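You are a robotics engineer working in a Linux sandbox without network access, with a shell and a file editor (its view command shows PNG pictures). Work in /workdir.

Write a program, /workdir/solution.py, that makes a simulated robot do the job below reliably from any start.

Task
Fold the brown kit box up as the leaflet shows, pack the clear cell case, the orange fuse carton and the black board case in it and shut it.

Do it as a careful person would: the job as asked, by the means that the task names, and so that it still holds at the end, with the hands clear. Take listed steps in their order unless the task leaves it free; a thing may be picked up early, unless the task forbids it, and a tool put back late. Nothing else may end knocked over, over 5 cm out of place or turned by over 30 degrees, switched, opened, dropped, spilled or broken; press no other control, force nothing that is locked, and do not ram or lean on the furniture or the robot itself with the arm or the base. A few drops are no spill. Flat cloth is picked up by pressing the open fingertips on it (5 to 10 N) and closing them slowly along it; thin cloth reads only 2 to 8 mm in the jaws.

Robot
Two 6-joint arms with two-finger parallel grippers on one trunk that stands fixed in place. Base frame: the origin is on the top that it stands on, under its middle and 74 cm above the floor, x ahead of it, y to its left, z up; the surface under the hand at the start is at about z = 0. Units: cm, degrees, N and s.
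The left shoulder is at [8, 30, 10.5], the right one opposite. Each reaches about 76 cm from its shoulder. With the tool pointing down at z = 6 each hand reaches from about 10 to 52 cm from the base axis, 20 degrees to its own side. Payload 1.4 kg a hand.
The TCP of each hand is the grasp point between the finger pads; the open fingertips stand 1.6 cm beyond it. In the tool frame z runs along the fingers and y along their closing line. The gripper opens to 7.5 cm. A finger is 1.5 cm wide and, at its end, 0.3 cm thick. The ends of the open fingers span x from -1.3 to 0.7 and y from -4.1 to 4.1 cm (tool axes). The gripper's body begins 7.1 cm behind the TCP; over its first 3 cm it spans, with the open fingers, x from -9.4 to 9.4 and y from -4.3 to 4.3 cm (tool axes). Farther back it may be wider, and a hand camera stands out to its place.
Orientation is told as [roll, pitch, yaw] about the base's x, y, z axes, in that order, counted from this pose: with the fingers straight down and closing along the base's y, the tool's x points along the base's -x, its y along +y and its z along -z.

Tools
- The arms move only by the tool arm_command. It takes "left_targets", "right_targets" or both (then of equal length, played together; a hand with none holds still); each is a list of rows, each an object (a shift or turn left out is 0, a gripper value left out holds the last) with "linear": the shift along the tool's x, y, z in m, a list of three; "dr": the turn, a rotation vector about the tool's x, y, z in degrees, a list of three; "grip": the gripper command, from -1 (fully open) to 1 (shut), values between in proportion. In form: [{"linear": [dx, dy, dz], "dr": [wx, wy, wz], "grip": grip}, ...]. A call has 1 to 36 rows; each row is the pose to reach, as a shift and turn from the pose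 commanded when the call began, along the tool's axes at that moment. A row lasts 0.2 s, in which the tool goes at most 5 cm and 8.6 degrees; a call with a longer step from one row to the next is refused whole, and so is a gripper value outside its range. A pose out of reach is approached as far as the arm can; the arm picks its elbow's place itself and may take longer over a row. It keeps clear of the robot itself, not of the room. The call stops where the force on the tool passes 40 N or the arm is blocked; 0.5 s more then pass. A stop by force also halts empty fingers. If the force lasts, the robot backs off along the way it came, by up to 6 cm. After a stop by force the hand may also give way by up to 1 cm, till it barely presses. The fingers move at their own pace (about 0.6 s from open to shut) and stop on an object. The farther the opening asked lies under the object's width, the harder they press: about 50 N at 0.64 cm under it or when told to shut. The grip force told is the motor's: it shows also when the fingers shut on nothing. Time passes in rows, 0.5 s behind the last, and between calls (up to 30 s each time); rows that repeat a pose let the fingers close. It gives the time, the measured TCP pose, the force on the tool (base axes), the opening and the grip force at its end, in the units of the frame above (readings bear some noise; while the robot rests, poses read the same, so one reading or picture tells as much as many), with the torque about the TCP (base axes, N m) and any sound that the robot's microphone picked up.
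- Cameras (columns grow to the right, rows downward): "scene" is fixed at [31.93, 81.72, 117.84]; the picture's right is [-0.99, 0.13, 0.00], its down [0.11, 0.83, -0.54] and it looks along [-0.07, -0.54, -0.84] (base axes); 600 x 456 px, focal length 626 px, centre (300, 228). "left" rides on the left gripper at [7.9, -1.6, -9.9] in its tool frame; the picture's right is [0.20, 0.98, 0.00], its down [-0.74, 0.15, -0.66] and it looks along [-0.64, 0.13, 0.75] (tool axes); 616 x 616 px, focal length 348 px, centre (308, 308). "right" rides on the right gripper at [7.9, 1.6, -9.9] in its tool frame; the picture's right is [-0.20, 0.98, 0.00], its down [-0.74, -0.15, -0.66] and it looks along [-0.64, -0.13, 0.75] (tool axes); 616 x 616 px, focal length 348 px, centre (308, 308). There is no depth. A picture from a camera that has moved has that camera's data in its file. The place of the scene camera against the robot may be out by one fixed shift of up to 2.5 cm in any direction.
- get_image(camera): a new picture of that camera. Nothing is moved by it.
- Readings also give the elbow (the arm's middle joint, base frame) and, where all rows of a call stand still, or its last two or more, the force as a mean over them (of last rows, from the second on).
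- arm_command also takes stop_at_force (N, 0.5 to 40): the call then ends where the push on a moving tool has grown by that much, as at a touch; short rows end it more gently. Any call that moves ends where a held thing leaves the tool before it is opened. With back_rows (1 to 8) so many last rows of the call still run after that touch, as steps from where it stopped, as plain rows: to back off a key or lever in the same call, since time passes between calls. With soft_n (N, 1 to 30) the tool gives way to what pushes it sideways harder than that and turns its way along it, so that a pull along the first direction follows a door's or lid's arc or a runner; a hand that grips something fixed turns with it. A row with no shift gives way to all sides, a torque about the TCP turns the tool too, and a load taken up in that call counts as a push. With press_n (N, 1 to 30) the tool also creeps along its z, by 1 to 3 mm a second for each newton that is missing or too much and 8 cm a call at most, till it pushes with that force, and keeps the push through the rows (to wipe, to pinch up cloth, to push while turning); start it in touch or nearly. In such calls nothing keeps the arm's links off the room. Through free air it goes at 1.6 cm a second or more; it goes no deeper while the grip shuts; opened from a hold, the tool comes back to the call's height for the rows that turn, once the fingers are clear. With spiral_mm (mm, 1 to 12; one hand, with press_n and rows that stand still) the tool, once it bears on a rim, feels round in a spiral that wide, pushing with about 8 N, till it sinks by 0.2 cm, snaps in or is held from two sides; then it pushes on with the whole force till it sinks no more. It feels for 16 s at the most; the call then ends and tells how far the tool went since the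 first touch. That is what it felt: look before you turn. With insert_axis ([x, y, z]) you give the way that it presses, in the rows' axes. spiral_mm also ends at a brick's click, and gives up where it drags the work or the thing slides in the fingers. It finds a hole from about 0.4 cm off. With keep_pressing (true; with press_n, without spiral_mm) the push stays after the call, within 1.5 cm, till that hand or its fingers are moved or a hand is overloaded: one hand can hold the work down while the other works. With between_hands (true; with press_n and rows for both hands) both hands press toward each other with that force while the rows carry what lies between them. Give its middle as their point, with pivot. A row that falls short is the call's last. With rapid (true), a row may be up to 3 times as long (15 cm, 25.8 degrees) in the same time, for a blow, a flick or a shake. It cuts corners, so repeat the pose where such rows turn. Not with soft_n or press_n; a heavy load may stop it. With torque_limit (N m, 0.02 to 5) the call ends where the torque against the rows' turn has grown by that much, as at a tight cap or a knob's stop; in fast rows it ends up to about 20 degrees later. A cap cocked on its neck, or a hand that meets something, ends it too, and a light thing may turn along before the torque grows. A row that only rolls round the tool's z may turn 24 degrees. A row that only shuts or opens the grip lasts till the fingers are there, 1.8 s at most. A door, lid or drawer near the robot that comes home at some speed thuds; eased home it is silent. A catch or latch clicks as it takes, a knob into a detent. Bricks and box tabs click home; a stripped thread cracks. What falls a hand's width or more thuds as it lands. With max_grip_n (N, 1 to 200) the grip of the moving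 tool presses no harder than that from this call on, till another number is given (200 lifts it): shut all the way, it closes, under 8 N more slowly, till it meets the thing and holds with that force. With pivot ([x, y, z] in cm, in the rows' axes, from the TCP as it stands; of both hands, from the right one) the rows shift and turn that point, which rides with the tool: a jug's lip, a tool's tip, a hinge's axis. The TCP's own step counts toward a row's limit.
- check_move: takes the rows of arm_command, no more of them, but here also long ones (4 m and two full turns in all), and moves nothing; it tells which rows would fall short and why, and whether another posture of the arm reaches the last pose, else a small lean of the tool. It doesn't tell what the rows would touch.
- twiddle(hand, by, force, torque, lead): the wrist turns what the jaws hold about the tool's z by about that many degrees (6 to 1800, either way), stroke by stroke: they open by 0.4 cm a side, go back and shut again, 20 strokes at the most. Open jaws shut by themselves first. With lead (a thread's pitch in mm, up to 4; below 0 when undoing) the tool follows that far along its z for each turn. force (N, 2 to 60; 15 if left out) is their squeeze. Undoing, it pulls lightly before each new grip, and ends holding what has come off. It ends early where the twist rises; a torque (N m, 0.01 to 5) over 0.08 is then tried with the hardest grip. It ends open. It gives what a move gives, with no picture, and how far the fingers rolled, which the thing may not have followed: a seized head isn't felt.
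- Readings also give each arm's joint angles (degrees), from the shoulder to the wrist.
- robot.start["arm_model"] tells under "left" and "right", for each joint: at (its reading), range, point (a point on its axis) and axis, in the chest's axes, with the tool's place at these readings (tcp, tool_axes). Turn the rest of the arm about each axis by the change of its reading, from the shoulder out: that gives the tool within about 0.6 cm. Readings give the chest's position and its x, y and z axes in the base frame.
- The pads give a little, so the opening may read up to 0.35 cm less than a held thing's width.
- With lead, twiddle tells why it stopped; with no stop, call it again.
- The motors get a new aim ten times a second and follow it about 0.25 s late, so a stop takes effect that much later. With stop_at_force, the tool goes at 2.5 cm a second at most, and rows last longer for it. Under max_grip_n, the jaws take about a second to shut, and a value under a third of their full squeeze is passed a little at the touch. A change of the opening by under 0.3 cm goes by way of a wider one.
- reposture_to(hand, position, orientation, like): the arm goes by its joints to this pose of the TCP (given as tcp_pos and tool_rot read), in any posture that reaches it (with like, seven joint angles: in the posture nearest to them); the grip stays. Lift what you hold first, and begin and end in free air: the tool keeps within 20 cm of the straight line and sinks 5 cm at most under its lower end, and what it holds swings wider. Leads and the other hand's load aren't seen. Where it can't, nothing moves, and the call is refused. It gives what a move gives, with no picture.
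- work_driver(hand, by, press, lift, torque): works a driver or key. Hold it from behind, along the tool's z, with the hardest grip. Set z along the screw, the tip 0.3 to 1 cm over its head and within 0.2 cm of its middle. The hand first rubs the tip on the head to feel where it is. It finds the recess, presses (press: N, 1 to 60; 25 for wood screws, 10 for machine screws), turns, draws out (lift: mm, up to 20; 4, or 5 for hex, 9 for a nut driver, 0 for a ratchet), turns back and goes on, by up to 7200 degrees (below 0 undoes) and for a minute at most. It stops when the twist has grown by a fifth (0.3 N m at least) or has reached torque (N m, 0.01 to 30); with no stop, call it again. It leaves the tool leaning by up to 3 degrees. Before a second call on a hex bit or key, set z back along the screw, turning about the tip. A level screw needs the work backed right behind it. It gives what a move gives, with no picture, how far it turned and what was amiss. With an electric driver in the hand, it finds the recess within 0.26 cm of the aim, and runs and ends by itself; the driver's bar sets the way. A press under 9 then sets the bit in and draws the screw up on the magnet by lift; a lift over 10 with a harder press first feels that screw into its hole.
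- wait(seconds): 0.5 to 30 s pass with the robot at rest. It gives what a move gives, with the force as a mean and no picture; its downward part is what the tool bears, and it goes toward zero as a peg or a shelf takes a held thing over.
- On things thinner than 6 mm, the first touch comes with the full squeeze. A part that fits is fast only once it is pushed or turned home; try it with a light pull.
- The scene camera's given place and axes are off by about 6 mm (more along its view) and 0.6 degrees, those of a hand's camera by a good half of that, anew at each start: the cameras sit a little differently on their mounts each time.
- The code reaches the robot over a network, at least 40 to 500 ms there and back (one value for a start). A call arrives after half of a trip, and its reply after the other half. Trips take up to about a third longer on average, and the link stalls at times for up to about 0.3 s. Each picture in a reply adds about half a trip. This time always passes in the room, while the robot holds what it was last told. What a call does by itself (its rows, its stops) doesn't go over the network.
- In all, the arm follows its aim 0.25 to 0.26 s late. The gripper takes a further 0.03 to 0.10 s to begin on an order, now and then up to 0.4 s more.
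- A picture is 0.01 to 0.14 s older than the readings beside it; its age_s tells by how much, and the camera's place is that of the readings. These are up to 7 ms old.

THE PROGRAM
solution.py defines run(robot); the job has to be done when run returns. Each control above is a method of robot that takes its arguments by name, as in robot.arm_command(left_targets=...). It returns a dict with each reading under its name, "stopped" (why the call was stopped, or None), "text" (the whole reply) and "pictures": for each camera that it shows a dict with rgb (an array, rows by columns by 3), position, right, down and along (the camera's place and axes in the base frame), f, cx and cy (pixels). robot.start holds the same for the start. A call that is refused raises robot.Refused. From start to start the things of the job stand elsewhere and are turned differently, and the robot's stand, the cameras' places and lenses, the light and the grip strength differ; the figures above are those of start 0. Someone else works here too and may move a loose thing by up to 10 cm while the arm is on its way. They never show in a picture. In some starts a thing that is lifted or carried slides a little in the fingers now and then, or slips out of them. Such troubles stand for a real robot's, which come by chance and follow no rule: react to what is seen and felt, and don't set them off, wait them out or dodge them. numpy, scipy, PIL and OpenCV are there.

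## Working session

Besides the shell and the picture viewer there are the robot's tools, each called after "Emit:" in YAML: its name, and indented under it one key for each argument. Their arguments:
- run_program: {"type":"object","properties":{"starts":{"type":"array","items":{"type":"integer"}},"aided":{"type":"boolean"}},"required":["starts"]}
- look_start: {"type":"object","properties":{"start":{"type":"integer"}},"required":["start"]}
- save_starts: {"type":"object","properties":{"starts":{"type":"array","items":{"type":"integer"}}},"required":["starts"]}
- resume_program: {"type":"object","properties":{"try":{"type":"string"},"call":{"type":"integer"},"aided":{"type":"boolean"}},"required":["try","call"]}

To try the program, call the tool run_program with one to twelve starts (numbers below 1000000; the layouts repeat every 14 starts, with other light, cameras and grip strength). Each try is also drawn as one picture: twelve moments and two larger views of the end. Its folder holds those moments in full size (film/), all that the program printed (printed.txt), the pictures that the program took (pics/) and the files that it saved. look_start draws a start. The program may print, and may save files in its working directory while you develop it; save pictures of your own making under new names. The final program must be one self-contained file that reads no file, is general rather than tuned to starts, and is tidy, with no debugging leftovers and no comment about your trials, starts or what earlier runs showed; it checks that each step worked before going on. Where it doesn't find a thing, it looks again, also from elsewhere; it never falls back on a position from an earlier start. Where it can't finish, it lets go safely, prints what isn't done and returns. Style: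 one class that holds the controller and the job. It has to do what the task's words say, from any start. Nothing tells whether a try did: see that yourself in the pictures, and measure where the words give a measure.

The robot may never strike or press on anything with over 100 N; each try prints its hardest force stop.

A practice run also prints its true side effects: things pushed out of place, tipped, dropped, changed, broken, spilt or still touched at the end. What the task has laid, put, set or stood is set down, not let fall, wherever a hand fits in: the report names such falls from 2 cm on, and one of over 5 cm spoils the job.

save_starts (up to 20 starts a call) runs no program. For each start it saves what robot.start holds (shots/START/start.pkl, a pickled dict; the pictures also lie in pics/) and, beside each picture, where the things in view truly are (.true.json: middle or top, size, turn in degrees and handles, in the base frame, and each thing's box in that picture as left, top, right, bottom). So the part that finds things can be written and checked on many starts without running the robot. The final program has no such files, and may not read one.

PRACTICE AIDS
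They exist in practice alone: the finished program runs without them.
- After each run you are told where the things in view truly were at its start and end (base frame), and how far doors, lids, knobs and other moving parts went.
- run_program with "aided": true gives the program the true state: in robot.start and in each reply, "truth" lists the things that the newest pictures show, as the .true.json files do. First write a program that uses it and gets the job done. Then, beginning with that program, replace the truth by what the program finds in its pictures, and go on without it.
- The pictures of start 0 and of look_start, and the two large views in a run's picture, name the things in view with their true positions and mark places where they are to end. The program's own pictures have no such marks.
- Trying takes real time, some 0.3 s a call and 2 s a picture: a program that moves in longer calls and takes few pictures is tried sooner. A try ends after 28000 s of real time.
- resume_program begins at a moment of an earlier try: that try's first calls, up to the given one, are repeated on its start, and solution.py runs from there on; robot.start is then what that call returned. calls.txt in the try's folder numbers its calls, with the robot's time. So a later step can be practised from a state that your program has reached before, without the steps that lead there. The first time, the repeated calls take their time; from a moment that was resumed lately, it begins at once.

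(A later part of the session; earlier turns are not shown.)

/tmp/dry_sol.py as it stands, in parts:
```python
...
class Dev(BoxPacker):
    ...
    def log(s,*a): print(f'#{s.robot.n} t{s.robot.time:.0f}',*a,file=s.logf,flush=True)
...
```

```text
truly, at the end (base frame, cm): brown kit box middle [13.1, 3.4, 0.2], turned -124.0 degrees; clear cell case middle [54.3, 50.1, 1.2], turned -45.0 degrees; brown kit box inside top [13.3, 3.3, 0.3], turned -124.0 degrees; orange fuse carton middle [33.9, 54.2, 1.4], turned -21.0 degrees; black board case middle [-7.0, 2.9, 1.1], turned -115.0 degrees; brown kit box back wall middle [20.1, -1.3, 0.2], turned to -0.1 degrees (shut 90.0, open 0.0); brown kit box right back ear middle [13.9, -10.4, 0.2], turned to 0.3 degrees (shut 90.0, open 0.0); brown kit box lid middle [26.6, -5.6, 0.2], turned to 0.1 degrees (shut 90.0, open 0.0); brown kit box right lid wing middle [21.2, -14.2, 0.2], turned to 0.9 degrees (shut 90.0, open 0.0); brown kit box right side middle [7.0, -5.9, 0.2], turned to 0.3 degrees (shut 90.0, open 0.0); brown kit box lid flap middle [32.8, -9.7, 0.2], turned to 0.4 degrees (shut 90.0, open 0.0); brown kit box left back ear middle [26.2, 8.0, 0.2], turned to 0.4 degrees (shut 90.0, open 0.0); brown kit box left lid wing middle [32.5, 2.7, 0.2], turned to 1.3 degrees (shut 90.0, open 0.0); brown kit box left side middle [19.3, 12.6, 0.2], turned to 0.7 degrees (shut 90.0, open 0.0); brown kit box front wall middle [6.2, 8.0, 0.2], turned to 0.0 degrees (shut 90.0, open 0.0); brown kit box right front ear middle [-0.1, -1.1, 0.2], turned to 0.0 degrees (shut 90.0, open 0.0)
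truly, parts that move: brown kit box inner wall turns from 90 (shut) to 0 (open) degrees: 0 at the start, 0 to 0 on the way, 0 at the end; brown kit box wall top turns from 90 (shut) to 0 (open) degrees: -0 at the start, -0 to -0 on the way, 0 at the end; brown kit box left front ear turns from 90 (shut) to 0 (open) degrees: 0 at the start, 0 to 0 on the way, -0 at the end; brown kit box front wall turns from 90 (shut) to 0 (open) degrees: -0 at the start, -0 to 0.2 on the way, 0 at the end; brown kit box right front ear turns from 90 (shut) to 0 (open) degrees: 0 at the start, 0 to 0.7 on the way, 0 at the end; brown kit box left side turns from 90 (shut) to 0 (open) degrees: 0 at the start, 0 to 0.8 on the way, 0.7 at the end; brown kit box right side turns from 90 (shut) to 0 (open) degrees: 0 at the start, 0 to 0.3 on the way, 0.3 at the end; brown kit box left back ear turns from 90 (shut) to 0 (open) degrees: 0 at the start, 0 to 0.5 on the way, 0.4 at the end
left side: stopped in row 5 (left hand): the force on the tool passed its limit at 40 N (the readings are from after the stop); the commanded pose is now the measured one
Not done: the step "left side" and those after it, because a pose was out of reach.

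start 7: the program ran to its end; ended at 1384 s after 621 calls; force stops 0; side effects: none; picture: runs/075_start7/film.png
truly, at the start (base frame, cm): brown kit box middle [27.0, 19.9, 0.2], turned -98.0 degrees; clear cell case middle [51.6, 34.4, 1.2], turned -41.0 degrees; brown kit box inside top [27.2, 19.9, 0.3], turned -98.0 degrees; orange fuse carton middle [44.2, 40.7, 1.4], turned 139.0 degrees; black board case middle [10.9, 4.6, 1.1], turned -116.0 degrees; brown kit box left back ear middle [36.9, 29.7, 0.2], turned to 0.0 degrees (shut 90.0, open 0.0); brown kit box left lid wing middle [44.8, 27.5, 0.2], turned to 0.0 degrees (shut 90.0, open 0.0); brown kit box left side middle [28.6, 30.9, 0.2], turned to 0.0 degrees (shut 90.0, open 0.0); brown kit box back wall middle [35.3, 18.7, 0.2], turned to -0.0 degrees (shut 90.0, open 0.0); brown kit box lid middle [43.1, 17.6, 0.2], turned to -0.0 degrees (shut 90.0, open 0.0); brown kit box lid flap middle [50.4, 16.5, 0.2], turned to 0.0 degrees (shut 90.0, open 0.0); brown kit box left front ear middle [20.2, 32.1, 0.2], turned to 0.0 degrees (shut 90.0, open 0.0); brown kit box right lid wing middle [41.9, 7.5, 0.2], turned to 0.0 degrees (shut 90.0, open 0.0); brown kit box right back ear middle [33.6, 7.8, 0.2], turned to 0.0 degrees (shut 90.0, open 0.0); brown kit box front wall middle [18.7, 21.2, 0.2], turned to -0.0 degrees (shut 90.0, open 0.0); brown kit box wall top middle [16.5, 21.5, 0.2], turned to -0.0 degrees (shut 90.0, open 0.0)
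truly, at the end (base frame, cm): brown kit box middle [23.6, 30.7, 0.2], turned -126.0 degrees; clear cell case middle [51.6, 34.4, 1.2], turned -41.0 degrees; brown kit box inside top [23.7, 30.6, 0.3], turned -126.0 degrees; orange fuse carton middle [44.2, 40.7, 1.4], turned 139.0 degrees; black board case middle [36.1, 53.0, 1.1], turned -52.0 degrees; brown kit box wall top middle [18.6, 34.3, 4.1], turned to 80.0 degrees (shut 90.0, open 0.0); brown kit box inner wall middle [18.9, 34.0, 2.3], turned to 98.8 degrees (shut 90.0, open 0.0); brown kit box front wall middle [18.3, 34.5, 2.1], turned to 89.3 degrees (shut 90.0, open 0.0); brown kit box right front ear middle [14.7, 28.8, 2.1], turned to 89.5 degrees (shut 90.0, open 0.0); brown kit box right side middle [18.2, 23.3, 2.1], turned to 90.3 degrees (shut 90.0, open 0.0); brown kit box right back ear middle [24.5, 21.5, 2.1], turned to 87.0 degrees (shut 90.0, open 0.0); brown kit box left side middle [28.9, 38.1, 2.1], turned to 89.8 degrees (shut 90.0, open 0.0); brown kit box left back ear middle [32.6, 32.8, 2.1], turned to 89.2 degrees (shut 90.0, open 0.0); brown kit box back wall middle [30.3, 25.8, 0.5], turned to 11.4 degrees (shut 90.0, open 0.0); brown kit box lid middle [36.6, 21.3, 2.1], turned to -0.2 degrees (shut 90.0, open 0.0); brown kit box left lid wing middle [41.5, 28.3, 3.5], turned to 96.1 degrees (shut 90.0, open 0.0)
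truly, parts that move: brown kit box left back ear turns from 90 (shut) to 0 (open) degrees: 0 at the start, -39.7 to 152.6 on the way, 89.2 at the end; brown kit box left lid wing turns from 90 (shut) to 0 (open) degrees: 0 at the start, 0 to 161.6 on the way, 96.1 at the end; brown kit box left side turns from 90 (shut) to 0 (open) degrees: 0 at the start, -0.1 to 149.3 on the way, 89.8 at the end; brown kit box back wall turns from 90 (shut) to 0 (open) degrees: -0 at the start, -0.5 to 33.7 on the way, 11.4 at the end; brown kit box lid turns from 90 (shut) to 0 (open) degrees: -0 at the start, -0.3 to 0.9 on the way, -0.2 at the end; brown kit box lid flap turns from 90 (shut) to 0 (open) degrees: 0 at the start, 0 to 0.2 on the way, 0.2 at the end; brown kit box left front ear turns from 90 (shut) to 0 (open) degrees: 0 at the start, -39.8 to 156.8 on the way, 89.5 at the end; brown kit box right lid wing turns from 90 (shut) to 0 (open) degrees: 0 at the start, 0 to 14.4 on the way, 1 at the end
left front ear: a pose was out of reach
right wing: a pose was out of reach
Not done: the step "right wing" and those after it, because it did not succeed in 5 tries.

start 8: the program ran to its end; ended at 1717 s after 721 calls; force stops 0; side effects: none; picture: runs/075_start8/film.png
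truly, at the start (base frame, cm): brown kit box middle [30.5, 26.4, 0.2], turned 162.0 degrees; clear cell case middle [50.1, 37.3, 1.2], turned -80.0 degrees; brown kit box inside top [30.5, 26.3, 0.3], turned 162.0 degrees; orange fuse carton middle [43.7, 60.5, 1.4], turned 115.0 degrees; black board case middle [5.1, 14.0, 1.1], turned -124.0 degrees; brown kit box left front ear middle [43.7, 31.0, 0.2], turned to 0.0 degrees (shut 90.0, open 0.0); brown kit box left side middle [41.1, 22.9, 0.2], turned to 0.0 degrees (shut 90.0, open 0.0); brown kit box front wall middle [33.2, 34.4, 0.2], turned to -0.0 degrees (shut 90.0, open 0.0); brown kit box wall top middle [33.9, 36.6, 0.2], turned to -0.0 degrees (shut 90.0, open 0.0); brown kit box inner wall middle [34.6, 38.7, 0.2], turned to 0.0 degrees (shut 90.0, open 0.0); brown kit box left back ear middle [38.4, 15.1, 0.2], turned to 0.0 degrees (shut 90.0, open 0.0); brown kit box back wall middle [27.9, 18.5, 0.2], turned to -0.0 degrees (shut 90.0, open 0.0); brown kit box right front ear middle [22.7, 38.0, 0.2], turned to 0.0 degrees (shut 90.0, open 0.0); brown kit box right side middle [20.0, 29.9, 0.2], turned to 0.0 degrees (shut 90.0, open 0.0); brown kit box left lid wing middle [34.9, 7.6, 0.2], turned to 0.0 degrees (shut 90.0, open 0.0); brown kit box lid middle [25.4, 11.0, 0.2], turned to -0.0 degrees (shut 90.0, open 0.0)
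truly, at the end (base frame, cm): brown kit box middle [23.3, 34.0, 0.2], turned -133.0 degrees; clear cell case middle [50.1, 37.3, 1.2], turned -80.0 degrees; brown kit box inside top [23.5, 33.9, 0.3], turned -133.0 degrees; orange fuse carton middle [43.7, 60.5, 1.4], turned 115.0 degrees; black board case middle [3.3, 15.6, 1.1], turned -112.0 degrees; brown kit box wall top middle [18.9, 38.2, 4.1], turned to 85.9 degrees (shut 90.0, open 0.0); brown kit box right side middle [17.1, 27.4, 2.1], turned to 90.5 degrees (shut 90.0, open 0.0); brown kit box right back ear middle [23.2, 24.7, 2.1], turned to 86.0 degrees (shut 90.0, open 0.0); brown kit box right front ear middle [14.3, 33.3, 2.1], turned to 89.5 degrees (shut 90.0, open 0.0); brown kit box inner wall middle [19.1, 37.9, 2.2], turned to 93.0 degrees (shut 90.0, open 0.0); brown kit box front wall middle [18.6, 38.4, 2.1], turned to 89.2 degrees (shut 90.0, open 0.0); brown kit box left back ear middle [32.6, 34.9, 2.1], turned to 85.8 degrees (shut 90.0, open 0.0); brown kit box back wall middle [29.4, 28.3, 0.5], turned to 10.9 degrees (shut 90.0, open 0.0); brown kit box left side middle [29.6, 40.7, 2.1], turned to 89.6 degrees (shut 90.0, open 0.0); brown kit box lid middle [35.1, 23.1, 2.0], turned to -0.1 degrees (shut 90.0, open 0.0); brown kit box right lid wing middle [28.3, 15.5, 2.0], turned to 0.2 degrees (shut 90.0, open 0.0)
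truly, parts that move: brown kit box left front ear turns from 90 (shut) to 0 (open) degrees: 0 at the start, -23.1 to 155.9 on the way, 89.5 at the end; brown kit box left side turns from 90 (shut) to 0 (open) degrees: 0 at the start, 0 to 144.1 on the way, 89.6 at the end; brown kit box front wall turns from 90 (shut) to 0 (open) degrees: -0 at the start, -0.1 to 90.8 on the way, 89.2 at the end; brown kit box wall top turns from 90 (shut) to 0 (open) degrees: -0 at the start, -0 to 98.2 on the way, 85.9 at the end; brown kit box inner wall turns from 90 (shut) to 0 (open) degrees: 0 at the start, 0 to 111.3 on the way, 93 at the end; brown kit box left back ear turns from 90 (shut) to 0 (open) degrees: 0 at the start, -23.1 to 148.3 on the way, 85.8 at the end; brown kit box back wall turns from 90 (shut) to 0 (open) degrees: -0 at the start, -0.5 to 32.3 on the way, 10.9 at the end; brown kit box right front ear turns from 90 (shut) to 0 (open) degrees: 0 at the start, -47.5 to 162.5 on the way, 89.5 at the end
left side: a pose was out of reach
right back ear: the box is not where it was
right back ear: the box is not where it was
right back ear: the box is not where it was
Not done: the step "right wing" and those after it, because it did not succeed in 5 tries.

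start 9: the program ran to its end; ended at 1392 s after 692 calls; force stops 0; side effects: none; picture: runs/075_start9/film.png
truly, at the start (base frame, cm): brown kit box middle [20.9, -14.1, 0.2], turned 139.0 degrees; clear cell case middle [0.9, -11.5, 1.2], turned 148.0 degrees; brown kit box inside top [20.8, -14.3, 0.3], turned 139.0 degrees; orange fuse carton middle [20.2, 21.5, 1.4], turned -114.0 degrees; black board case middle [10.8, -47.2, 1.1], turned 38.0 degrees; parts bin middle [53.5, 35.0, 6.3], turned -90.0 degrees; brown kit box left side middle [29.2, -21.5, 0.2], turned to 0.0 degrees (shut 90.0, open 0.0); brown kit box left front ear middle [34.8, -15.1, 0.2], turned to 0.0 degrees (shut 90.0, open 0.0); brown kit box left back ear middle [23.7, -27.7, 0.2], turned to 0.0 degrees (shut 90.0, open 0.0); leaflet middle [54.7, -15.6, 13.3], turned -85.0 degrees; brown kit box left lid wing middle [17.6, -33.2, 0.2], turned to 0.0 degrees (shut 90.0, open 0.0); brown kit box front wall middle [26.4, -7.8, 0.2], turned to -0.0 degrees (shut 90.0, open 0.0); brown kit box back wall middle [15.3, -20.4, 0.2], turned to -0.0 degrees (shut 90.0, open 0.0); brown kit box wall top middle [27.9, -6.1, 0.2], turned to -0.0 degrees (shut 90.0, open 0.0); brown kit box inner wall middle [29.4, -4.4, 0.2], turned to 0.0 degrees (shut 90.0, open 0.0); brown kit box lid middle [10.2, -26.3, 0.2], turned to -0.0 degrees (shut 90.0, open 0.0)
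truly, at the end (base frame, cm): brown kit box middle [22.7, -32.8, 1.3], turned -46.0 degrees; brown kit box inside top [22.9, -32.6, 1.4], turned -46.0 degrees; orange fuse carton middle [20.2, 21.5, 1.4], turned -114.0 degrees; black board case middle [10.8, -47.2, 1.1], turned 38.0 degrees; brown kit box wall top middle [18.9, -36.5, 6.3], turned to 79.7 degrees (shut 90.0, open 0.0); brown kit box inner wall middle [18.9, -36.4, 4.4], turned to 99.1 degrees (shut 90.0, open 0.0); brown kit box front wall middle [18.4, -36.9, 4.4], turned to 89.3 degrees (shut 90.0, open 0.0); brown kit box left side middle [16.6, -25.9, 3.2], turned to 90.1 degrees (shut 90.0, open 0.0); brown kit box left back ear middle [22.5, -23.4, 2.1], turned to 88.4 degrees (shut 90.0, open 0.0); brown kit box right side middle [29.4, -39.2, 3.2], turned to 89.0 degrees (shut 90.0, open 0.0); brown kit box right back ear middle [32.1, -33.4, 2.2], turned to 90.6 degrees (shut 90.0, open 0.0); brown kit box back wall middle [28.7, -27.0, 0.2], turned to 10.7 degrees (shut 90.0, open 0.0); brown kit box lid middle [34.4, -21.6, 0.2], turned to -0.1 degrees (shut 90.0, open 0.0); brown kit box left lid wing middle [27.5, -14.1, 0.2], turned to 0.2 degrees (shut 90.0, open 0.0); brown kit box right lid wing middle [40.5, -27.6, 1.6], turned to 95.7 degrees (shut 90.0, open 0.0); brown kit box lid flap middle [39.7, -16.5, 0.3], turned to 0.5 degrees (shut 90.0, open 0.0)
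truly, parts that move: brown kit box left side turns from 90 (shut) to 0 (open) degrees: 0 at the start, 0 to 147.5 on the way, 90.1 at the end; brown kit box left front ear turns from 90 (shut) to 0 (open) degrees: 0 at the start, -32.6 to 158.9 on the way, 89.5 at the end; brown kit box left back ear turns from 90 (shut) to 0 (open) degrees: 0 at the start, -32.6 to 152.5 on the way, 88.4 at the end; brown kit box left lid wing turns from 90 (shut) to 0 (open) degrees: 0 at the start, 0 to 1.5 on the way, 0.2 at the end; brown kit box front wall turns from 90 (shut) to 0 (open) degrees: -0 at the start, -0.1 to 90.8 on the way, 89.3 at the end; brown kit box back wall turns from 90 (shut) to 0 (open) degrees: -0 at the start, -0.3 to 31.9 on the way, 10.7 at the end; brown kit box wall top turns from 90 (shut) to 0 (open) degrees: -0 at the start, -0 to 95 on the way, 79.7 at the end; brown kit box inner wall turns from 90 (shut) to 0 (open) degrees: 0 at the start, 0 to 113.3 on the way, 99.1 at the end
right front ear: a pose was out of reach
right front ear: a pose was out of reach
left wing: a pose was out of reach
Not done: the step "left wing" and those after it, because it did not succeed in 5 tries.

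start 10: the program ran to its end; ended at 673 s after 305 calls; force stops 1, the hardest at 40 N; side effects: none; picture: runs/075_start10/film.png
truly, at the start (base frame, cm): brown kit box middle [25.0, -11.5, 0.2], turned 161.0 degrees; clear cell case middle [8.9, -9.4, 1.2], turned 170.0 degrees; brown kit box inside top [24.9, -11.6, 0.3], turned 161.0 degrees; orange fuse carton middle [22.7, 14.8, 1.4], turned 180.0 degrees; black board case middle [3.5, -47.0, 1.1], turned -43.0 degrees; brown kit box left back ear middle [32.9, -22.9, 0.2], turned to 0.0 degrees (shut 90.0, open 0.0); brown kit box left lid wing middle [29.3, -30.3, 0.2], turned to 0.0 degrees (shut 90.0, open 0.0); parts bin middle [53.5, 25.0, 6.3], turned -90.0 degrees; leaflet middle [53.8, -17.4, 13.3], turned -83.0 degrees; brown kit box left side middle [35.5, -15.0, 0.2], turned to 0.0 degrees (shut 90.0, open 0.0); brown kit box back wall middle [22.3, -19.4, 0.2], turned to -0.0 degrees (shut 90.0, open 0.0); brown kit box lid middle [19.8, -26.9, 0.2], turned to -0.0 degrees (shut 90.0, open 0.0); brown kit box left front ear middle [38.2, -7.0, 0.2], turned to 0.0 degrees (shut 90.0, open 0.0); brown kit box lid flap middle [17.5, -33.9, 0.2], turned to 0.0 degrees (shut 90.0, open 0.0); brown kit box front wall middle [27.7, -3.5, 0.2], turned to -0.0 degrees (shut 90.0, open 0.0); brown kit box inner wall middle [29.1, 0.8, 0.2], turned to 0.0 degrees (shut 90.0, open 0.0)
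truly, at the end (base frame, cm): brown kit box middle [24.4, -21.6, 0.2], turned 122.0 degrees; clear cell case middle [8.9, -9.4, 1.2], turned 170.0 degrees; brown kit box inside top [24.2, -21.7, 0.3], turned 122.0 degrees; orange fuse carton middle [24.7, -56.7, 1.4], turned 33.0 degrees; black board case middle [3.5, -47.0, 1.1], turned -43.0 degrees; brown kit box left back ear middle [22.4, -34.1, 2.1], turned to -7.1 degrees (shut 90.0, open 0.0); brown kit box left side middle [29.3, -29.6, 2.1], turned to 84.6 degrees (shut 90.0, open 0.0); brown kit box back wall middle [17.2, -26.0, 0.2], turned to 0.1 degrees (shut 90.0, open 0.0); brown kit box lid middle [10.6, -30.1, 0.2], turned to -0.1 degrees (shut 90.0, open 0.0); brown kit box left lid wing middle [15.6, -38.9, 0.2], turned to 0.0 degrees (shut 90.0, open 0.0); brown kit box right back ear middle [12.0, -17.4, 1.8], turned to 0.2 degrees (shut 90.0, open 0.0); brown kit box left front ear middle [36.6, -25.4, 2.1], turned to -7.1 degrees (shut 90.0, open 0.0); brown kit box right side middle [19.1, -13.0, 1.9], turned to 60.1 degrees (shut 90.0, open 0.0); brown kit box front wall middle [31.5, -17.2, 0.2], turned to 0.2 degrees (shut 90.0, open 0.0); brown kit box lid flap middle [4.2, -34.0, 0.2], turned to -0.0 degrees (shut 90.0, open 0.0); brown kit box right lid wing middle [5.0, -21.6, 0.2], turned to 0.0 degrees (shut 90.0, open 0.0)
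truly, parts that move: brown kit box left back ear turns from 90 (shut) to 0 (open) degrees: 0 at the start, -20 to 0.1 on the way, -7.1 at the end; brown kit box left lid wing turns from 90 (shut) to 0 (open) degrees: 0 at the start, 0 to 0 on the way, 0 at the end; brown kit box left side turns from 90 (shut) to 0 (open) degrees: 0 at the start, 0 to 143 on the way, 84.6 at the end; brown kit box back wall turns from 90 (shut) to 0 (open) degrees: -0 at the start, -0.4 to 0.3 on the way, 0.1 at the end; brown kit box lid turns from 90 (shut) to 0 (open) degrees: -0 at the start, -0.1 to 0.1 on the way, -0.1 at the end; brown kit box left front ear turns from 90 (shut) to 0 (open) degrees: 0 at the start, -20.1 to 0 on the way, -7.1 at the end; brown kit box lid flap turns from 90 (shut) to 0 (open) degrees: 0 at the start, 0 to 0 on the way, -0 at the end; brown kit box front wall turns from 90 (shut) to 0 (open) degrees: -0 at the start, -0 to 0.2 on the way, 0.2 at the end
right side: stopped in row 18 (left hand): the arm was blocked (hand on something outside); the commanded pose is now the measured one
right side: stopped in row 5 (left hand): the force on the tool passed its limit at 40 N (the readings are from after the stop); the commanded pose is now the measured one
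right side: the finger slips off the edge
Not done: the step "right side" and those after it, because it did not succeed in 5 tries.

start 12: the program ran to its end; ended at 1358 s after 723 calls; force stops 0; side effects: none; picture: runs/075_start12/film.png
truly, at the start (base frame, cm): brown kit box middle [27.1, 33.3, 0.2], turned 81.0 degrees; clear cell case middle [28.7, 59.2, 1.2], turned 152.0 degrees; orange fuse carton middle [45.4, 48.1, 1.4], turned -30.0 degrees; black board case middle [9.2, 9.3, 1.1], turned -133.0 degrees; brown kit box inner wall middle [39.9, 31.2, 0.2], turned to 0.0 degrees (shut 90.0, open 0.0); brown kit box wall top middle [37.7, 31.6, 0.2], turned to -0.0 degrees (shut 90.0, open 0.0); brown kit box front wall middle [35.4, 32.0, 0.2], turned to -0.0 degrees (shut 90.0, open 0.0); brown kit box left front ear middle [33.7, 21.0, 0.2], turned to 0.0 degrees (shut 90.0, open 0.0); brown kit box right front ear middle [37.3, 42.9, 0.2], turned to 0.0 degrees (shut 90.0, open 0.0); brown kit box left side middle [25.4, 22.3, 0.2], turned to 0.0 degrees (shut 90.0, open 0.0); brown kit box right side middle [28.9, 44.3, 0.2], turned to 0.0 degrees (shut 90.0, open 0.0); brown kit box back wall middle [18.9, 34.7, 0.2], turned to -0.0 degrees (shut 90.0, open 0.0); leaflet middle [54.7, 8.8, 13.3], turned -142.0 degrees; brown kit box left back ear middle [17.2, 23.7, 0.2], turned to 0.0 degrees (shut 90.0, open 0.0); brown kit box right back ear middle [20.7, 45.6, 0.2], turned to 0.0 degrees (shut 90.0, open 0.0); brown kit box lid middle [11.1, 35.9, 0.2], turned to 0.0 degrees (shut 90.0, open 0.0)
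truly, at the end (base frame, cm): brown kit box middle [24.3, 32.7, 0.2], turned -136.0 degrees; clear cell case middle [28.7, 59.2, 1.2], turned 152.0 degrees; brown kit box inside top [24.4, 32.6, 0.3], turned -136.0 degrees; orange fuse carton middle [45.4, 48.1, 1.4], turned -30.0 degrees; black board case middle [39.1, 57.0, 1.1], turned -50.0 degrees; brown kit box wall top middle [20.1, 37.1, 4.1], turned to 85.5 degrees (shut 90.0, open 0.0); brown kit box right side middle [17.6, 26.4, 2.1], turned to 90.7 degrees (shut 90.0, open 0.0); brown kit box right front ear middle [15.2, 32.5, 2.1], turned to 89.5 degrees (shut 90.0, open 0.0); brown kit box inner wall middle [20.3, 36.8, 2.2], turned to 93.4 degrees (shut 90.0, open 0.0); brown kit box right back ear middle [23.4, 23.6, 2.1], turned to 93.1 degrees (shut 90.0, open 0.0); brown kit box front wall middle [19.8, 37.4, 2.1], turned to 89.2 degrees (shut 90.0, open 0.0); brown kit box left back ear middle [33.5, 33.0, 2.1], turned to 88.5 degrees (shut 90.0, open 0.0); brown kit box left side middle [30.9, 39.0, 2.1], turned to 89.0 degrees (shut 90.0, open 0.0); brown kit box back wall middle [30.0, 26.6, 0.6], turned to 11.7 degrees (shut 90.0, open 0.0); brown kit box lid middle [35.3, 21.1, 2.1], turned to -0.2 degrees (shut 90.0, open 0.0); brown kit box right lid wing middle [28.1, 13.9, 2.2], turned to 0.6 degrees (shut 90.0, open 0.0)
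truly, parts that move: brown kit box inner wall turns from 90 (shut) to 0 (open) degrees: 0 at the start, 0 to 111.5 on the way, 93.4 at the end; brown kit box wall top turns from 90 (shut) to 0 (open) degrees: -0 at the start, -0 to 98.4 on the way, 85.5 at the end; brown kit box front wall turns from 90 (shut) to 0 (open) degrees: -0 at the start, -0.1 to 90.7 on the way, 89.2 at the end; brown kit box left front ear turns from 90 (shut) to 0 (open) degrees: 0 at the start, -30.6 to 156.2 on the way, 89.5 at the end; brown kit box right front ear turns from 90 (shut) to 0 (open) degrees: 0 at the start, -69.6 to 163.4 on the way, 89.5 at the end; brown kit box left side turns from 90 (shut) to 0 (open) degrees: 0 at the start, 0 to 147.1 on the way, 89 at the end; brown kit box right side turns from 90 (shut) to 0 (open) degrees: 0 at the start, 0 to 157.8 on the way, 90.7 at the end; brown kit box back wall turns from 90 (shut) to 0 (open) degrees: -0 at the start, -0.3 to 34.1 on the way, 11.7 at the end
left side: stopped in row 18 (right hand): the arm was blocked (hand on something outside); the commanded pose is now the measured one
Not done: the step "right wing" and those after it, because it did not succeed in 5 tries.

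start 13: the program ran to its end; ended at 495 s after 247 calls; force stops 0; side effects: none; picture: runs/075_start13/film.png
truly, at the start (base frame, cm): brown kit box middle [27.9, 29.6, 0.2], turned -81.0 degrees; clear cell case middle [43.5, 52.8, 1.2], turned 92.0 degrees; brown kit box inside top [28.0, 29.6, 0.3], turned -81.0 degrees; orange fuse carton middle [57.9, 42.7, 1.4], turned -95.0 degrees; black board case middle [17.4, 7.7, 1.1], turned -9.0 degrees; brown kit box left side middle [26.0, 40.5, 0.2], turned to 0.0 degrees (shut 90.0, open 0.0); brown kit box left front ear middle [17.7, 39.1, 0.2], turned to 0.0 degrees (shut 90.0, open 0.0); brown kit box left back ear middle [34.2, 41.9, 0.2], turned to 0.0 degrees (shut 90.0, open 0.0); brown kit box left lid wing middle [42.4, 42.3, 0.2], turned to 0.0 degrees (shut 90.0, open 0.0); brown kit box front wall middle [19.6, 28.2, 0.2], turned to -0.0 degrees (shut 90.0, open 0.0); leaflet middle [57.4, 5.5, 13.3], turned -141.0 degrees; brown kit box wall top middle [17.3, 27.8, 0.2], turned to -0.0 degrees (shut 90.0, open 0.0); brown kit box back wall middle [36.1, 30.9, 0.2], turned to -0.0 degrees (shut 90.0, open 0.0); brown kit box inner wall middle [15.1, 27.4, 0.2], turned to 0.0 degrees (shut 90.0, open 0.0); brown kit box lid middle [43.9, 32.2, 0.2], turned to -0.0 degrees (shut 90.0, open 0.0); brown kit box lid flap middle [51.2, 33.4, 0.2], turned to 0.0 degrees (shut 90.0, open 0.0)
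truly, at the end (base frame, cm): brown kit box middle [23.2, 21.3, 0.2], turned 42.0 degrees; clear cell case middle [43.5, 52.8, 1.2], turned 92.0 degrees; brown kit box inside top [23.1, 21.4, 0.3], turned 42.0 degrees; orange fuse carton middle [57.9, 42.7, 1.4], turned -95.0 degrees; black board case middle [30.2, 51.8, 1.1], turned 133.0 degrees; brown kit box right back ear middle [25.8, 34.0, 2.2], turned to -45.3 degrees (shut 90.0, open 0.0); brown kit box right side middle [29.8, 27.3, 2.1], turned to 96.2 degrees (shut 90.0, open 0.0); brown kit box back wall middle [17.6, 27.5, 0.2], turned to 0.0 degrees (shut 90.0, open 0.0); brown kit box lid middle [12.3, 33.2, 0.2], turned to -0.0 degrees (shut 90.0, open 0.0); brown kit box right lid wing middle [19.6, 40.3, 0.2], turned to 0.4 degrees (shut 90.0, open 0.0); brown kit box right front ear middle [36.3, 22.7, 2.3], turned to -45.3 degrees (shut 90.0, open 0.0); brown kit box left back ear middle [9.8, 20.2, 1.4], turned to -5.3 degrees (shut 90.0, open 0.0); brown kit box left side middle [15.5, 14.2, 1.6], turned to 46.0 degrees (shut 90.0, open 0.0); brown kit box lid flap middle [7.3, 38.7, 0.2], turned to -0.0 degrees (shut 90.0, open 0.0); brown kit box front wall middle [28.9, 15.1, 0.2], turned to 0.1 degrees (shut 90.0, open 0.0); brown kit box left lid wing middle [4.6, 26.6, 0.2], turned to 0.2 degrees (shut 90.0, open 0.0)
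truly, parts that move: brown kit box left side turns from 90 (shut) to 0 (open) degrees: 0 at the start, 0 to 84 on the way, 46 at the end; brown kit box left front ear turns from 90 (shut) to 0 (open) degrees: 0 at the start, 0 to 0.1 on the way, 0.1 at the end; brown kit box left back ear turns from 90 (shut) to 0 (open) degrees: 0 at the start, -18.2 to 0.4 on the way, -5.3 at the end; brown kit box left lid wing turns from 90 (shut) to 0 (open) degrees: 0 at the start, 0 to 0.2 on the way, 0.2 at the end; brown kit box front wall turns from 90 (shut) to 0 (open) degrees: -0 at the start, -0 to 0.2 on the way, 0.1 at the end; brown kit box wall top turns from 90 (shut) to 0 (open) degrees: -0 at the start, -0 to -0 on the way, -0 at the end; brown kit box back wall turns from 90 (shut) to 0 (open) degrees: -0 at the start, -0.3 to 0.2 on the way, 0 at the end; brown kit box inner wall turns from 90 (shut) to 0 (open) degrees: 0 at the start, 0 to 0 on the way, -0 at the end
left side: the box is not where it was
left side: the box is not where it was
left side: the box is not where it was
left side: the box is not where it was
Not done: the step "left side" and those after it, because it did not succeed in 5 tries.
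```

```bash
cd /workdir
cat /tmp/dry/all1.txt | cut -c1-260; ls runs/075_start0 | head -30; for k in 0 1 2 4 5 6 7 8 9 10 12 13; do echo "== $k $(tail -1 runs/075_start$k/log.txt | cut -c1-50)"; grep -h "SAW" runs/075_start$k/log.txt | sed 's/.*SAW //; s/ |.*//; s/±[0-9.]*//g' | tr '\n' ';'; echo; done
```

```text
== 4: #725 t1267 END cpu46 pics109  | The box is folded, packed and shut.;
#143 t262     ! ['HIT right body -2.7'] [1.0, -0.3, 0.4] [0.0, -0.3, 0.4]
== 5: #669 t1135 END cpu39 pics104  | black board case: no hand can carry the black board case;black board case: no hand can carry the black board case;black board case: no hand can carry the black board case;black board case: no hand can carry the black board
== 6: #748 t1299 END cpu37 pics115  | black board case: the black board case is out of reach;black board case: the black board case is out of reach;black board case: the black board case is out of reach;black board case: the black board case is out of reach;bl
== 7: #692 t1189 END cpu39 pics106  | The box is folded, packed and shut.;
#108 t186     ! ['HIT box -1.3 at [27.  19.9 -8. ]'] [0.0, 0.5, -0.2] [0.5, -0.2, -0.2]
== 10: #690 t1260 END cpu38 pics102  | The box is folded, packed and shut.;
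== 11: #619 t1067 END cpu33 pics99  | black board case: the black board case is out of reach;black board case: the black board case is out of reach;black board case: the black board case is out of reach;black board case: the black board case is out of reach;bl
== 12: #728 t1273 END cpu47 pics112  | The box is folded, packed and shut.;
#257 t466     ! ['HIT right block -1.0'] [-0.4, -0.5, 0.3] [-0.4, 0.5, 0.6]
#442 t797     ! ['HIT right block -1.8'] [-0.4, -0.5, 0.3] [-0.4, 0.5, 0.6]
#467 t832     ! ['HIT right block -1.2'] [-0.4, -0.5, 0.3] [-0.4, 0.5, 0.6]
#699 t1208     ! ['HIT right arms -2.9'] [-0.4, -0.5, 0.3] [-0.4, 0.5, 0.6]
== 13: #740 t1317 END cpu116 pics115  | shut: the left arm has no free way;shut: the left arm has no free way;shut: the left arm has no free way;shut: the left arm has no free way;shut: the left arm has no free way;Not done: the step "shut" and those after it,
#425 t776     ! ['HIT right block -0.9'] [0.1, 0.1, 0.3] [0.3, 0.6, -0.6]
calls.txt
ckpt01_20.pkl
ckpt02_33.pkl
ckpt03_47.pkl
ckpt04_47.pkl
ckpt05_111.pkl
ckpt06_190.pkl
ckpt07_222.pkl
ckpt08_257.pkl
ckpt09_315.pkl
ckpt10_351.pkl
film
film.png
log.txt
pics
printed.txt
records.pkl
solution.py
== 0 #379 t720 END cpu27 pics61 
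LS 90/93 LFE -25/-37 LBE -34/-37;RS 88/92 RFE -33/-34 RBE -25/-34;RBE 91/90 RS 94/92;RFE 95/95 RS 93/92;LFE 97/94 LS 91/90;LBE 88/90 LS 94/92;
== 1 #778 t1656 END cpu51 pics125 
LS 11/1 LFE -4/0 LBE -5/0;LS 92/92 LFE -34/-34 LBE -25/-35;RS 88/92 RFE -32/-34 RBE -25/-34;RBE 88/91 RS 94/92;RFE 90/95 RS 94/92;LFE 93/90 LS 93/92;LBE 6/93 LS 91/92;LBE 95/93 LS 94/92;front 6/7;front 10/11;front 90/89 rim 82/85 inner 96/94;back 15/14;LW 95/101 back 11/12;RW 6/1 back 11/12;RW 1/0 back 11/11;RW 2/1 back 11/12;RW 1/1 back 11/12;RW 7/1 back 11/12;
== 2 #690 t1400 END cpu50 pics110 
RS 91/85 RFE 9/-8 RBE -9/-8;LS 84/85 LFE -25/-7 LBE -10/-7;LS 87/86 LFE -11/-10 LBE -14/-10;RBE 89/84 RS 87/85;RFE 89/94 RS 87/85;LFE 88/88 LS 83/82;LBE 92/90 LS 88/86;front 12/12;front 86/89 rim 82/83 inner 96/96;back 13/13;LW 101/102 back 11/12;RW 1/0 back 10/11;RW 3/1 back 10/11;RW 9/1 back 11/11;RW 2/0 back 10/11;
== 4 #554 t1119 END cpu35 pics86 
LS 1/0 LFE 0/-0 LBE 0/0;LS 95/93 LFE -38/-37 LBE -36/-37;RS 95/94 RFE -37/-37 RBE -39/-39;RBE 94/93 RS 94/92;RFE 94/94 RS 95/92;LFE 95/95 LS 94/92;LBE 89/90 LS 94/92;front 10/12;front 90/89 rim 80/86 inner 96/93;back 12/12;
== 5 #690 t1359 END cpu41 pics107 
LS 89/87 LFE -15/-13 LBE -13/-13;RS 89/94 RFE -36/-38 RBE -25/-40;RBE 91/92 RS 92/91;RFE 95/94 RS 94/92;LFE 95/93 LS 89/87;LBE 89/92 LS 91/87;front 11/12;front 88/89 rim 83/79 inner 96/100;back 11/12;LW 8/9 back 10/10;LW 100/97 back 14/10;RW 7/1 back 10/10;RW -1/1 back 9/10;RW 8/1 back 9/10;RW 9/1 back 11/10;
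== 6 #65 t127 END cpu9 pics12 box[ 13.1   3.4 -34. ]

== 7 #621 t1384 END cpu36 pics89 
LS 87/88 LFE -25/-19 LBE -17/-19;RS 84/87 RFE -13/-15 RBE -14/-15;RBE 88/88 RS 91/88;RFE 90/93 RS 89/88;LFE 91/91 LS 88/85;LBE 90/90 LS 87/89;front 11/12;front 90/89 rim 80/80 inner 96/99;back 15/14;LW 95/96 back 12/12;RW 1/2 back 12/12;RW 1/0 back 11/11;RW 8/0 back 12/12;RW 1/1 back 11/11;
== 8 #721 t1716 END cpu48 pics113 
RS 91/90 RFE -24/-23 RBE -22/-23;LS 1/0 LFE -1/0 LBE 2/0;LS 81/85 LFE -11/-7 LBE -19/-7;LS 91/86 LFE -9/-10 LBE -8/-10;RBE 88/87 RS 91/90;RFE 97/96 RS 92/90;LFE 94/92 LS 87/86;LBE 89/86 LS 89/86;front 12/12;front 88/89 rim 84/86 inner 96/93;back 12/13;LW 101/103 back 10/12;RW 1/0 back 11/11;RW 5/0 back 10/11;RW 23/0 back 9/11;RW 3/0 back 11/11;RW 9/0 back 12/11;
== 9 #692 t1392 END cpu42 pics103  tilt10 z1.3
LS 0/0 LFE 0/-0 LBE 1/0;LS 87/87 LFE -15/-15 LBE -17/-15;RS 3/1 RFE -1/0 RBE -2/0;RS 87/86 RFE -12/-11 RBE -9/-11;LBE 89/89 LS 89/88;LFE 92/93 LS 90/88;RFE 97/94 RS 89/86;RBE 93/91 RS 89/86;front 12/12;front 88/89 rim 81/80 inner 96/99;back 12/13;RW 99/96 back 11/11;LW 0/0 back 11/11;LW 6/1 back 12/10;LW 4/1 back 1/11;LW 30/0 back 1/11;
== 10 #305 t673 END cpu26 pics45 
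LS 88/85 LFE 9/-7 LBE -7/-7;RS 0/-0 RFE -0/0 RBE 1/0;RS 2/0 RFE -0/0 RBE -2/0;RS 2/2 RFE -1/0 RBE -1/0;RS 7/7 RFE 1/0 RBE -0/0;RS 52/60 RFE 2/0 RBE 2/0;
== 12 #723 t1358 END cpu43 pics109 
RS 88/92 RFE -34/-35 RBE -25/-35;LS 2/2 LFE -0/0 LBE 0/0;LS 87/87 LFE -25/-14 LBE -13/-14;RBE 95/94 RS 94/92;RFE 94/94 RS 94/92;LFE 92/90 LS 89/87;LBE 90/89 LS 90/87;front 14/11;front 87/89 rim 83/86 inner 96/93;back 14/14;LW 97/95 back 16/12;RW 10/2 back 12/12;RW 4/2 back 12/12;RW 4/1 back 12/12;RW 2/1 back 12/12;RW 10/1 back 12/12;
== 13 #247 t495 END cpu27 pics44 
RS 92/87 RFE -25/-15 RBE -15/-15;LS 45/46 LFE -4/0 LBE -7/-5;
```

```bash
cd /workdir; L() { awk "/STEP $2 /,/STEP $3 /" runs/075_start$1/log.txt | grep -v "  see\|  item\|slide [lr] " | cut -c1-175; }; L 1 13 15 | head -52; echo; L 7 14 15 | head -24
```

```text
#529 t1132 STEP 13 left wing fold_wing cpu37 pics90
#529 t1132   station left wing 0.8 [17. 12. 30.] cpu0.3
#529 t1132  slide left [ 0.  -9.3  1.7] [ 0.  0. -1.] 11 [17. 12. 30.]
#541 t1154 PLAN left wing [17.1 11.8 30.4] 1.1 left [16.1 13.8  5.5] [-0.  -0.5 -0.9] 0 hold[16.1 -2.3  0.3][ 0.2  0.4 -0.9]
#547 t1170   take r [16.  -2.   3.3] e[-0.1  0.3 -0.2] F[8. 3. 1.] w0.0 | 
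#551 t1178   take l [15.9 13.8  5.3] e[-0.2 -0.  -0.2] F[-3. -2. -1.] w0.0 | 
#552 t1181   under l [16.3 11.2  0.6] e[0.2 0.2 0.1] F[5. 4. 3.] w0.0 | box[17.8 11.6 29. ]
#553 t1185   fold_wing r [15.5 -2.  -0.1] e[-0.6  0.3 -0.4] F[ 2. -2. 24.] w0.0 | LW=29 back=12 RW=2 box[17.8 11.4 30. ] tilt12 z1.5
#557 t1190   sweep f8 l [15.9  9.2  1.9] e[-0.2 -0.3  0.2] F[ 0.  8. -3.] w0.0 | LW=81 tilt12 z1.5
#565 t1200   sweep f16 l [15.5  6.9  0.7] e[-0.6 -0.6 -0.4] F[ 2.  4. 10.] w0.0 | LW=168 tilt12 z1.5
#567 t1210   back l [15.9 11.   6.3] e[-0.2  0.1 -0.1] F[ 1. -1. -3.] w0.0 | LW=101 tilt12 z1.5
#574 t1224 SAW LW 95/101±0.6 back 11/12±3.7 | 
#574 t1224 STEP 14 right wing fold_wing cpu39 pics96
#574 t1224   station right wing 1.11 [ 23.  30. -50.] cpu0.7
#574 t1224  slide left [ 0.  -9.3  1.7] [-0.6  0.  -0.8] 24 [ 23.2  29.3 -45.1]
#589 t1253  slide left [0.  9.3 1.7] [ 0.  0. -1.] 3 [ 23.  30. -50.]
#599 t1272 PLAN right wing [ 23.1  30.  -49.7] 2.0 right [ 15.6 -13.5   5.6] [-0.3  0.6 -0.8] 0 hold[16.1  2.3  0.3][-0.1 -0.2 -1. ]
#604 t1283   take l [16.2  2.5  3.4] e[ 0.1  0.2 -0.1] F[1. 1. 1.] w0.0 | 
#609 t1293   take r [ 15.5 -13.3   5.7] e[-0.1  0.2  0. ] F[ 1. -1.  1.] w0.0 | 
#610 t1296   under r [ 15.7 -11.    0.6] e[ 0.1 -0.3 -0. ] F[ 3. -7. -0.] w0.0 | box[ 24.2  30.3 -49. ]
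#611 t1300   fold_wing l [15.9  2.1 -0.1] e[-0.2 -0.2 -0.4] F[-1.  3. 26.] w0.0 |  tilt11 z1.4
#615 t1305   sweep f1 r [16.2 -8.8  2.1] e[0.1 0.3 0.2] F[ 3. -9. -1.] w0.0 |  tilt11 z1.4
#621 t1312   sweep f4 r [16.4 -7.1  0.5] e[ 0.4 -0.  -0.7] F[ 1. -5.  1.] w0.0 |  tilt11 z1.4
#623 t1322   back r [ 16.1 -10.7   6.2] e[ 0.  -0.2 -0.4] F[-0.  2. -2.] w0.0 |  tilt11 z1.4
#634 t1348 SAW RW 6/1±5.0 back 11/12±0.3 | 
#634 t1348   station right wing 1.78 [ 23.6  30.6 -49.1] cpu0.8
#634 t1348 PLAN right wing [ 23.6  30.6 -49.1] 2.0 right [ 15.6 -13.5   5.6] [-0.3  0.6 -0.8] 0 hold[16.1  2.3  0.3][-0.1 -0.2 -1. ]
#640 t1364   take l [16.   2.2  3.5] e[-0.1 -0.1  0. ] F[-0. -0.  1.] w0.0 | 
#645 t1374   take r [ 15.6 -13.7   5.6] e[ 0.  -0.3 -0.1] F[ 2. -3.  1.] w0.0 | 
#646 t1378   under r [ 15.7 -11.    0.6] e[ 0.1 -0.4 -0.1] F[ 2. -5. -0.] w0.0 | box[ 24.3  31.  -48. ]
#647 t1382   fold_wing l [16.   2.1 -0.2] e[-0.1 -0.2 -0.5] F[ 0.  3. 25.] w0.0 | box[ 24.5  31.2 -49. ] tilt11 z1.4
#651 t1386   sweep f1 r [16.  -8.7  2.2] e[-0.1  0.3  0.4] F[ 1. -7. -0.] w0.0 |  tilt11 z1.4
#657 t1394   sweep f4 r [16.3 -6.8  0.5] e[ 0.2  0.2 -0.7] F[ 2. -9.  0.] w0.0 |  tilt11 z1.4
#659 t1403   back r [ 16.1 -10.7   6.2] e[ 0.  -0.2 -0.4] F[ 1. -0. -3.] w0.0 |  tilt11 z1.4
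#669 t1424 SAW RW 1/0±2.0 back 11/11±0.4 | 
#669 t1424   station right wing 1.73 [ 23.7  31.3 -48.6] cpu0.8
#669 t1424 PLAN right wing [ 23.7  31.3 -48.6] 2.0 right [ 15.6 -13.5   5.6] [-0.3  0.6 -0.8] 0 hold[16.1  2.3  0.3][-0.1 -0.2 -1. ]
#675 t1440   take l [16.   2.4  3.4] e[-0.1  0.1 -0.1] F[2. 3. 2.] w0.0 | 
#680 t1451   take r [ 15.7 -13.4   5.8] e[0.1 0.  0.1] F[ 1. -0.  1.] w0.0 | 
#681 t1454   under r [ 15.6 -10.8   0.5] e[ 0.1 -0.1 -0.1] F[ 5. -9.  0.] w0.0 | box[ 24.5  31.7 -47. ]
#682 t1458   fold_wing l [15.9  2.2 -0.1] e[-0.2 -0.1 -0.4] F[ 1.  4. 25.] w0.0 | box[ 24.7  31.9 -48. ] tilt12 z1.4
#686 t1462   sweep f1 r [16.1 -8.8  2.1] e[0.  0.2 0.3] F[  3. -10.  -1.] w0.0 |  tilt12 z1.4
#692 t1470   sweep f4 r [16.4 -7.   0.5] e[ 0.3  0.  -0.7] F[ 1. -4.  1.] w0.0 |  tilt12 z1.4
#694 t1480   back r [ 16.1 -10.7   6.1] e[ 0.  -0.2 -0.5] F[-0.  2. -3.] w0.0 |  tilt12 z1.4
#703 t1496 SAW RW 2/1±2.4 back 11/12±0.3 | 
#703 t1496   station right wing 1.66 [ 23.8  32.  -47.5] cpu0.8
#703 t1496 PLAN right wing [ 23.8  32.  -47.5] 2.0 right [ 15.6 -13.5   5.6] [-0.3  0.6 -0.8] 0 hold[16.1  2.3  0.3][-0.1 -0.2 -1. ]
#709 t1513   take l [16.1  2.3  3.5] e[0. 0. 0.] F[0. 0. 3.] w0.0 | 
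#714 t1523   take r [ 15.6 -13.3   6. ] e[-0.   0.2  0.4] F[-0.  1.  2.] w0.0 | 
#715 t1527   under r [ 15.6 -10.8   0.5] e[ 0.  -0.1 -0.2] F[ 4. -7.  0.] w0.0 | box[ 24.6  32.4 -45. ]
#716 t1530   fold_wing l [15.9  2.1 -0.2] e[-0.2 -0.2 -0.5] F[-1.  2. 24.] w0.0 | box[ 24.7  32.6 -46. ] tilt11 z1.4
#720 t1535   sweep f1 r [16.  -9.   2.1] e[-0.1  0.1  0.2] F[  3. -10.  -2.] w0.0 |  tilt11 z1.4

#440 t982 STEP 14 right wing fold_wing cpu26 pics67
#440 t982   station right wing 1.11 [ 23.  30. -50.] cpu0.7
#440 t982  slide right [ 0.  -9.3  1.7] [ 0.  0. -1.] 17 [ 22.7  27.8 -40.4]
#452 t1014     ! ['right hand out of reach, approached as far as the arm can: row 8 (row 8: the arm would meet the other arm; short by 1.6 cm and 4.0 degrees)'] [0.2, -1.5, -1
#452 t1014 LET GO Trouble('a pose was out of reach')
#455 t1018     ! ['right hand out of reach, approached as far as the arm can: row 1 (row 1: the arm would meet the other arm; short by 0.8 cm and 1.0 degrees)'] [0.7, -1.9, -2
#460 t1027   search scene True [ 22.5  27.8 -40.7] err [-0.8  0.3  0.3]
#460 t1027   station right wing 1.54 [ 22.5  27.8 -40.7] cpu0.8
#460 t1027 PLAN right wing [ 22.5  27.8 -40.7] 2.0 right [ 15.6 -13.5   5.6] [-0.3  0.6 -0.8] 0 hold[16.1  2.3  0.3][-0.2  0.  -1. ]
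#465 t1038   take l [16.1  2.3  3.6] e[-0.   0.   0.1] F[1. 1. 2.] w0.0 | box[ 23.3  27.5 -41. ]
#470 t1048   take r [ 15.5 -13.5   5.6] e[-0.1 -0.  -0. ] F[ 1. -2.  2.] w0.0 | 
#471 t1052   under r [ 15.7 -10.8   0.4] e[ 0.1 -0.2 -0.3] F[ 1. -6.  0.] w0.0 | box[ 23.3  28.  -39. ]
#472 t1055   fold_wing l [16.   2.1 -0.1] e[-0.1 -0.2 -0.4] F[-2.  2. 24.] w0.0 | RW=14 box[ 23.4  28.1 -40. ] tilt12 z1.5
#476 t1061   sweep f8 r [ 15.9 -10.7   0.4] e[-0.2 -1.6 -1.4] F[  0. -20.  -5.] w0.0 |  tilt12 z1.5
#494 t1082   sweep f16 r [ 15.8 -10.8   0. ] e[-0.3 -3.8 -1.2] F[ -1. -14.  16.] w0.0 | RW=12 tilt12 z1.5
#496 t1092   back r [ 16.  -10.6   6.2] e[-0.1 -0.1 -0.4] F[ 1. -0. -3.] w0.0 | RW=2 tilt12 z1.5
#507 t1118 SAW RW 1/2±1.8 back 12/12±0.3 | 
#507 t1118   station right wing 1.54 [ 22.8  28.2 -39. ] cpu0.8
#507 t1118 PLAN right wing [ 22.8  28.2 -39. ] 2.0 right [ 15.6 -13.5   5.6] [-0.3  0.6 -0.8] 0 hold[16.1  2.3  0.3][-0.2  0.  -1. ]
#514 t1137   take l [16.2  2.3  3.6] e[ 0.1 -0.   0.1] F[2. 2. 3.] w0.0 | 
#519 t1148   take r [ 15.5 -13.6   5.6] e[-0.  -0.1 -0.1] F[0. 1. 1.] w0.0 | 
#520 t1152   under r [ 15.7 -10.9   0.4] e[ 0.2 -0.2 -0.2] F[-0. -5.  0.] w0.0 | box[ 23.4  28.7 -38. ]
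#521 t1156   fold_wing l [16.   2.2 -0.2] e[-0.1 -0.1 -0.5] F[-0.  3. 25.] w0.0 | box[ 23.6  29.  -38. ] tilt11 z1.4
#525 t1161   sweep f1 r [16.2 -8.7  2.1] e[0.2 0.4 0.3] F[  1. -10.  -1.] w0.0 |  tilt11 z1.4
```

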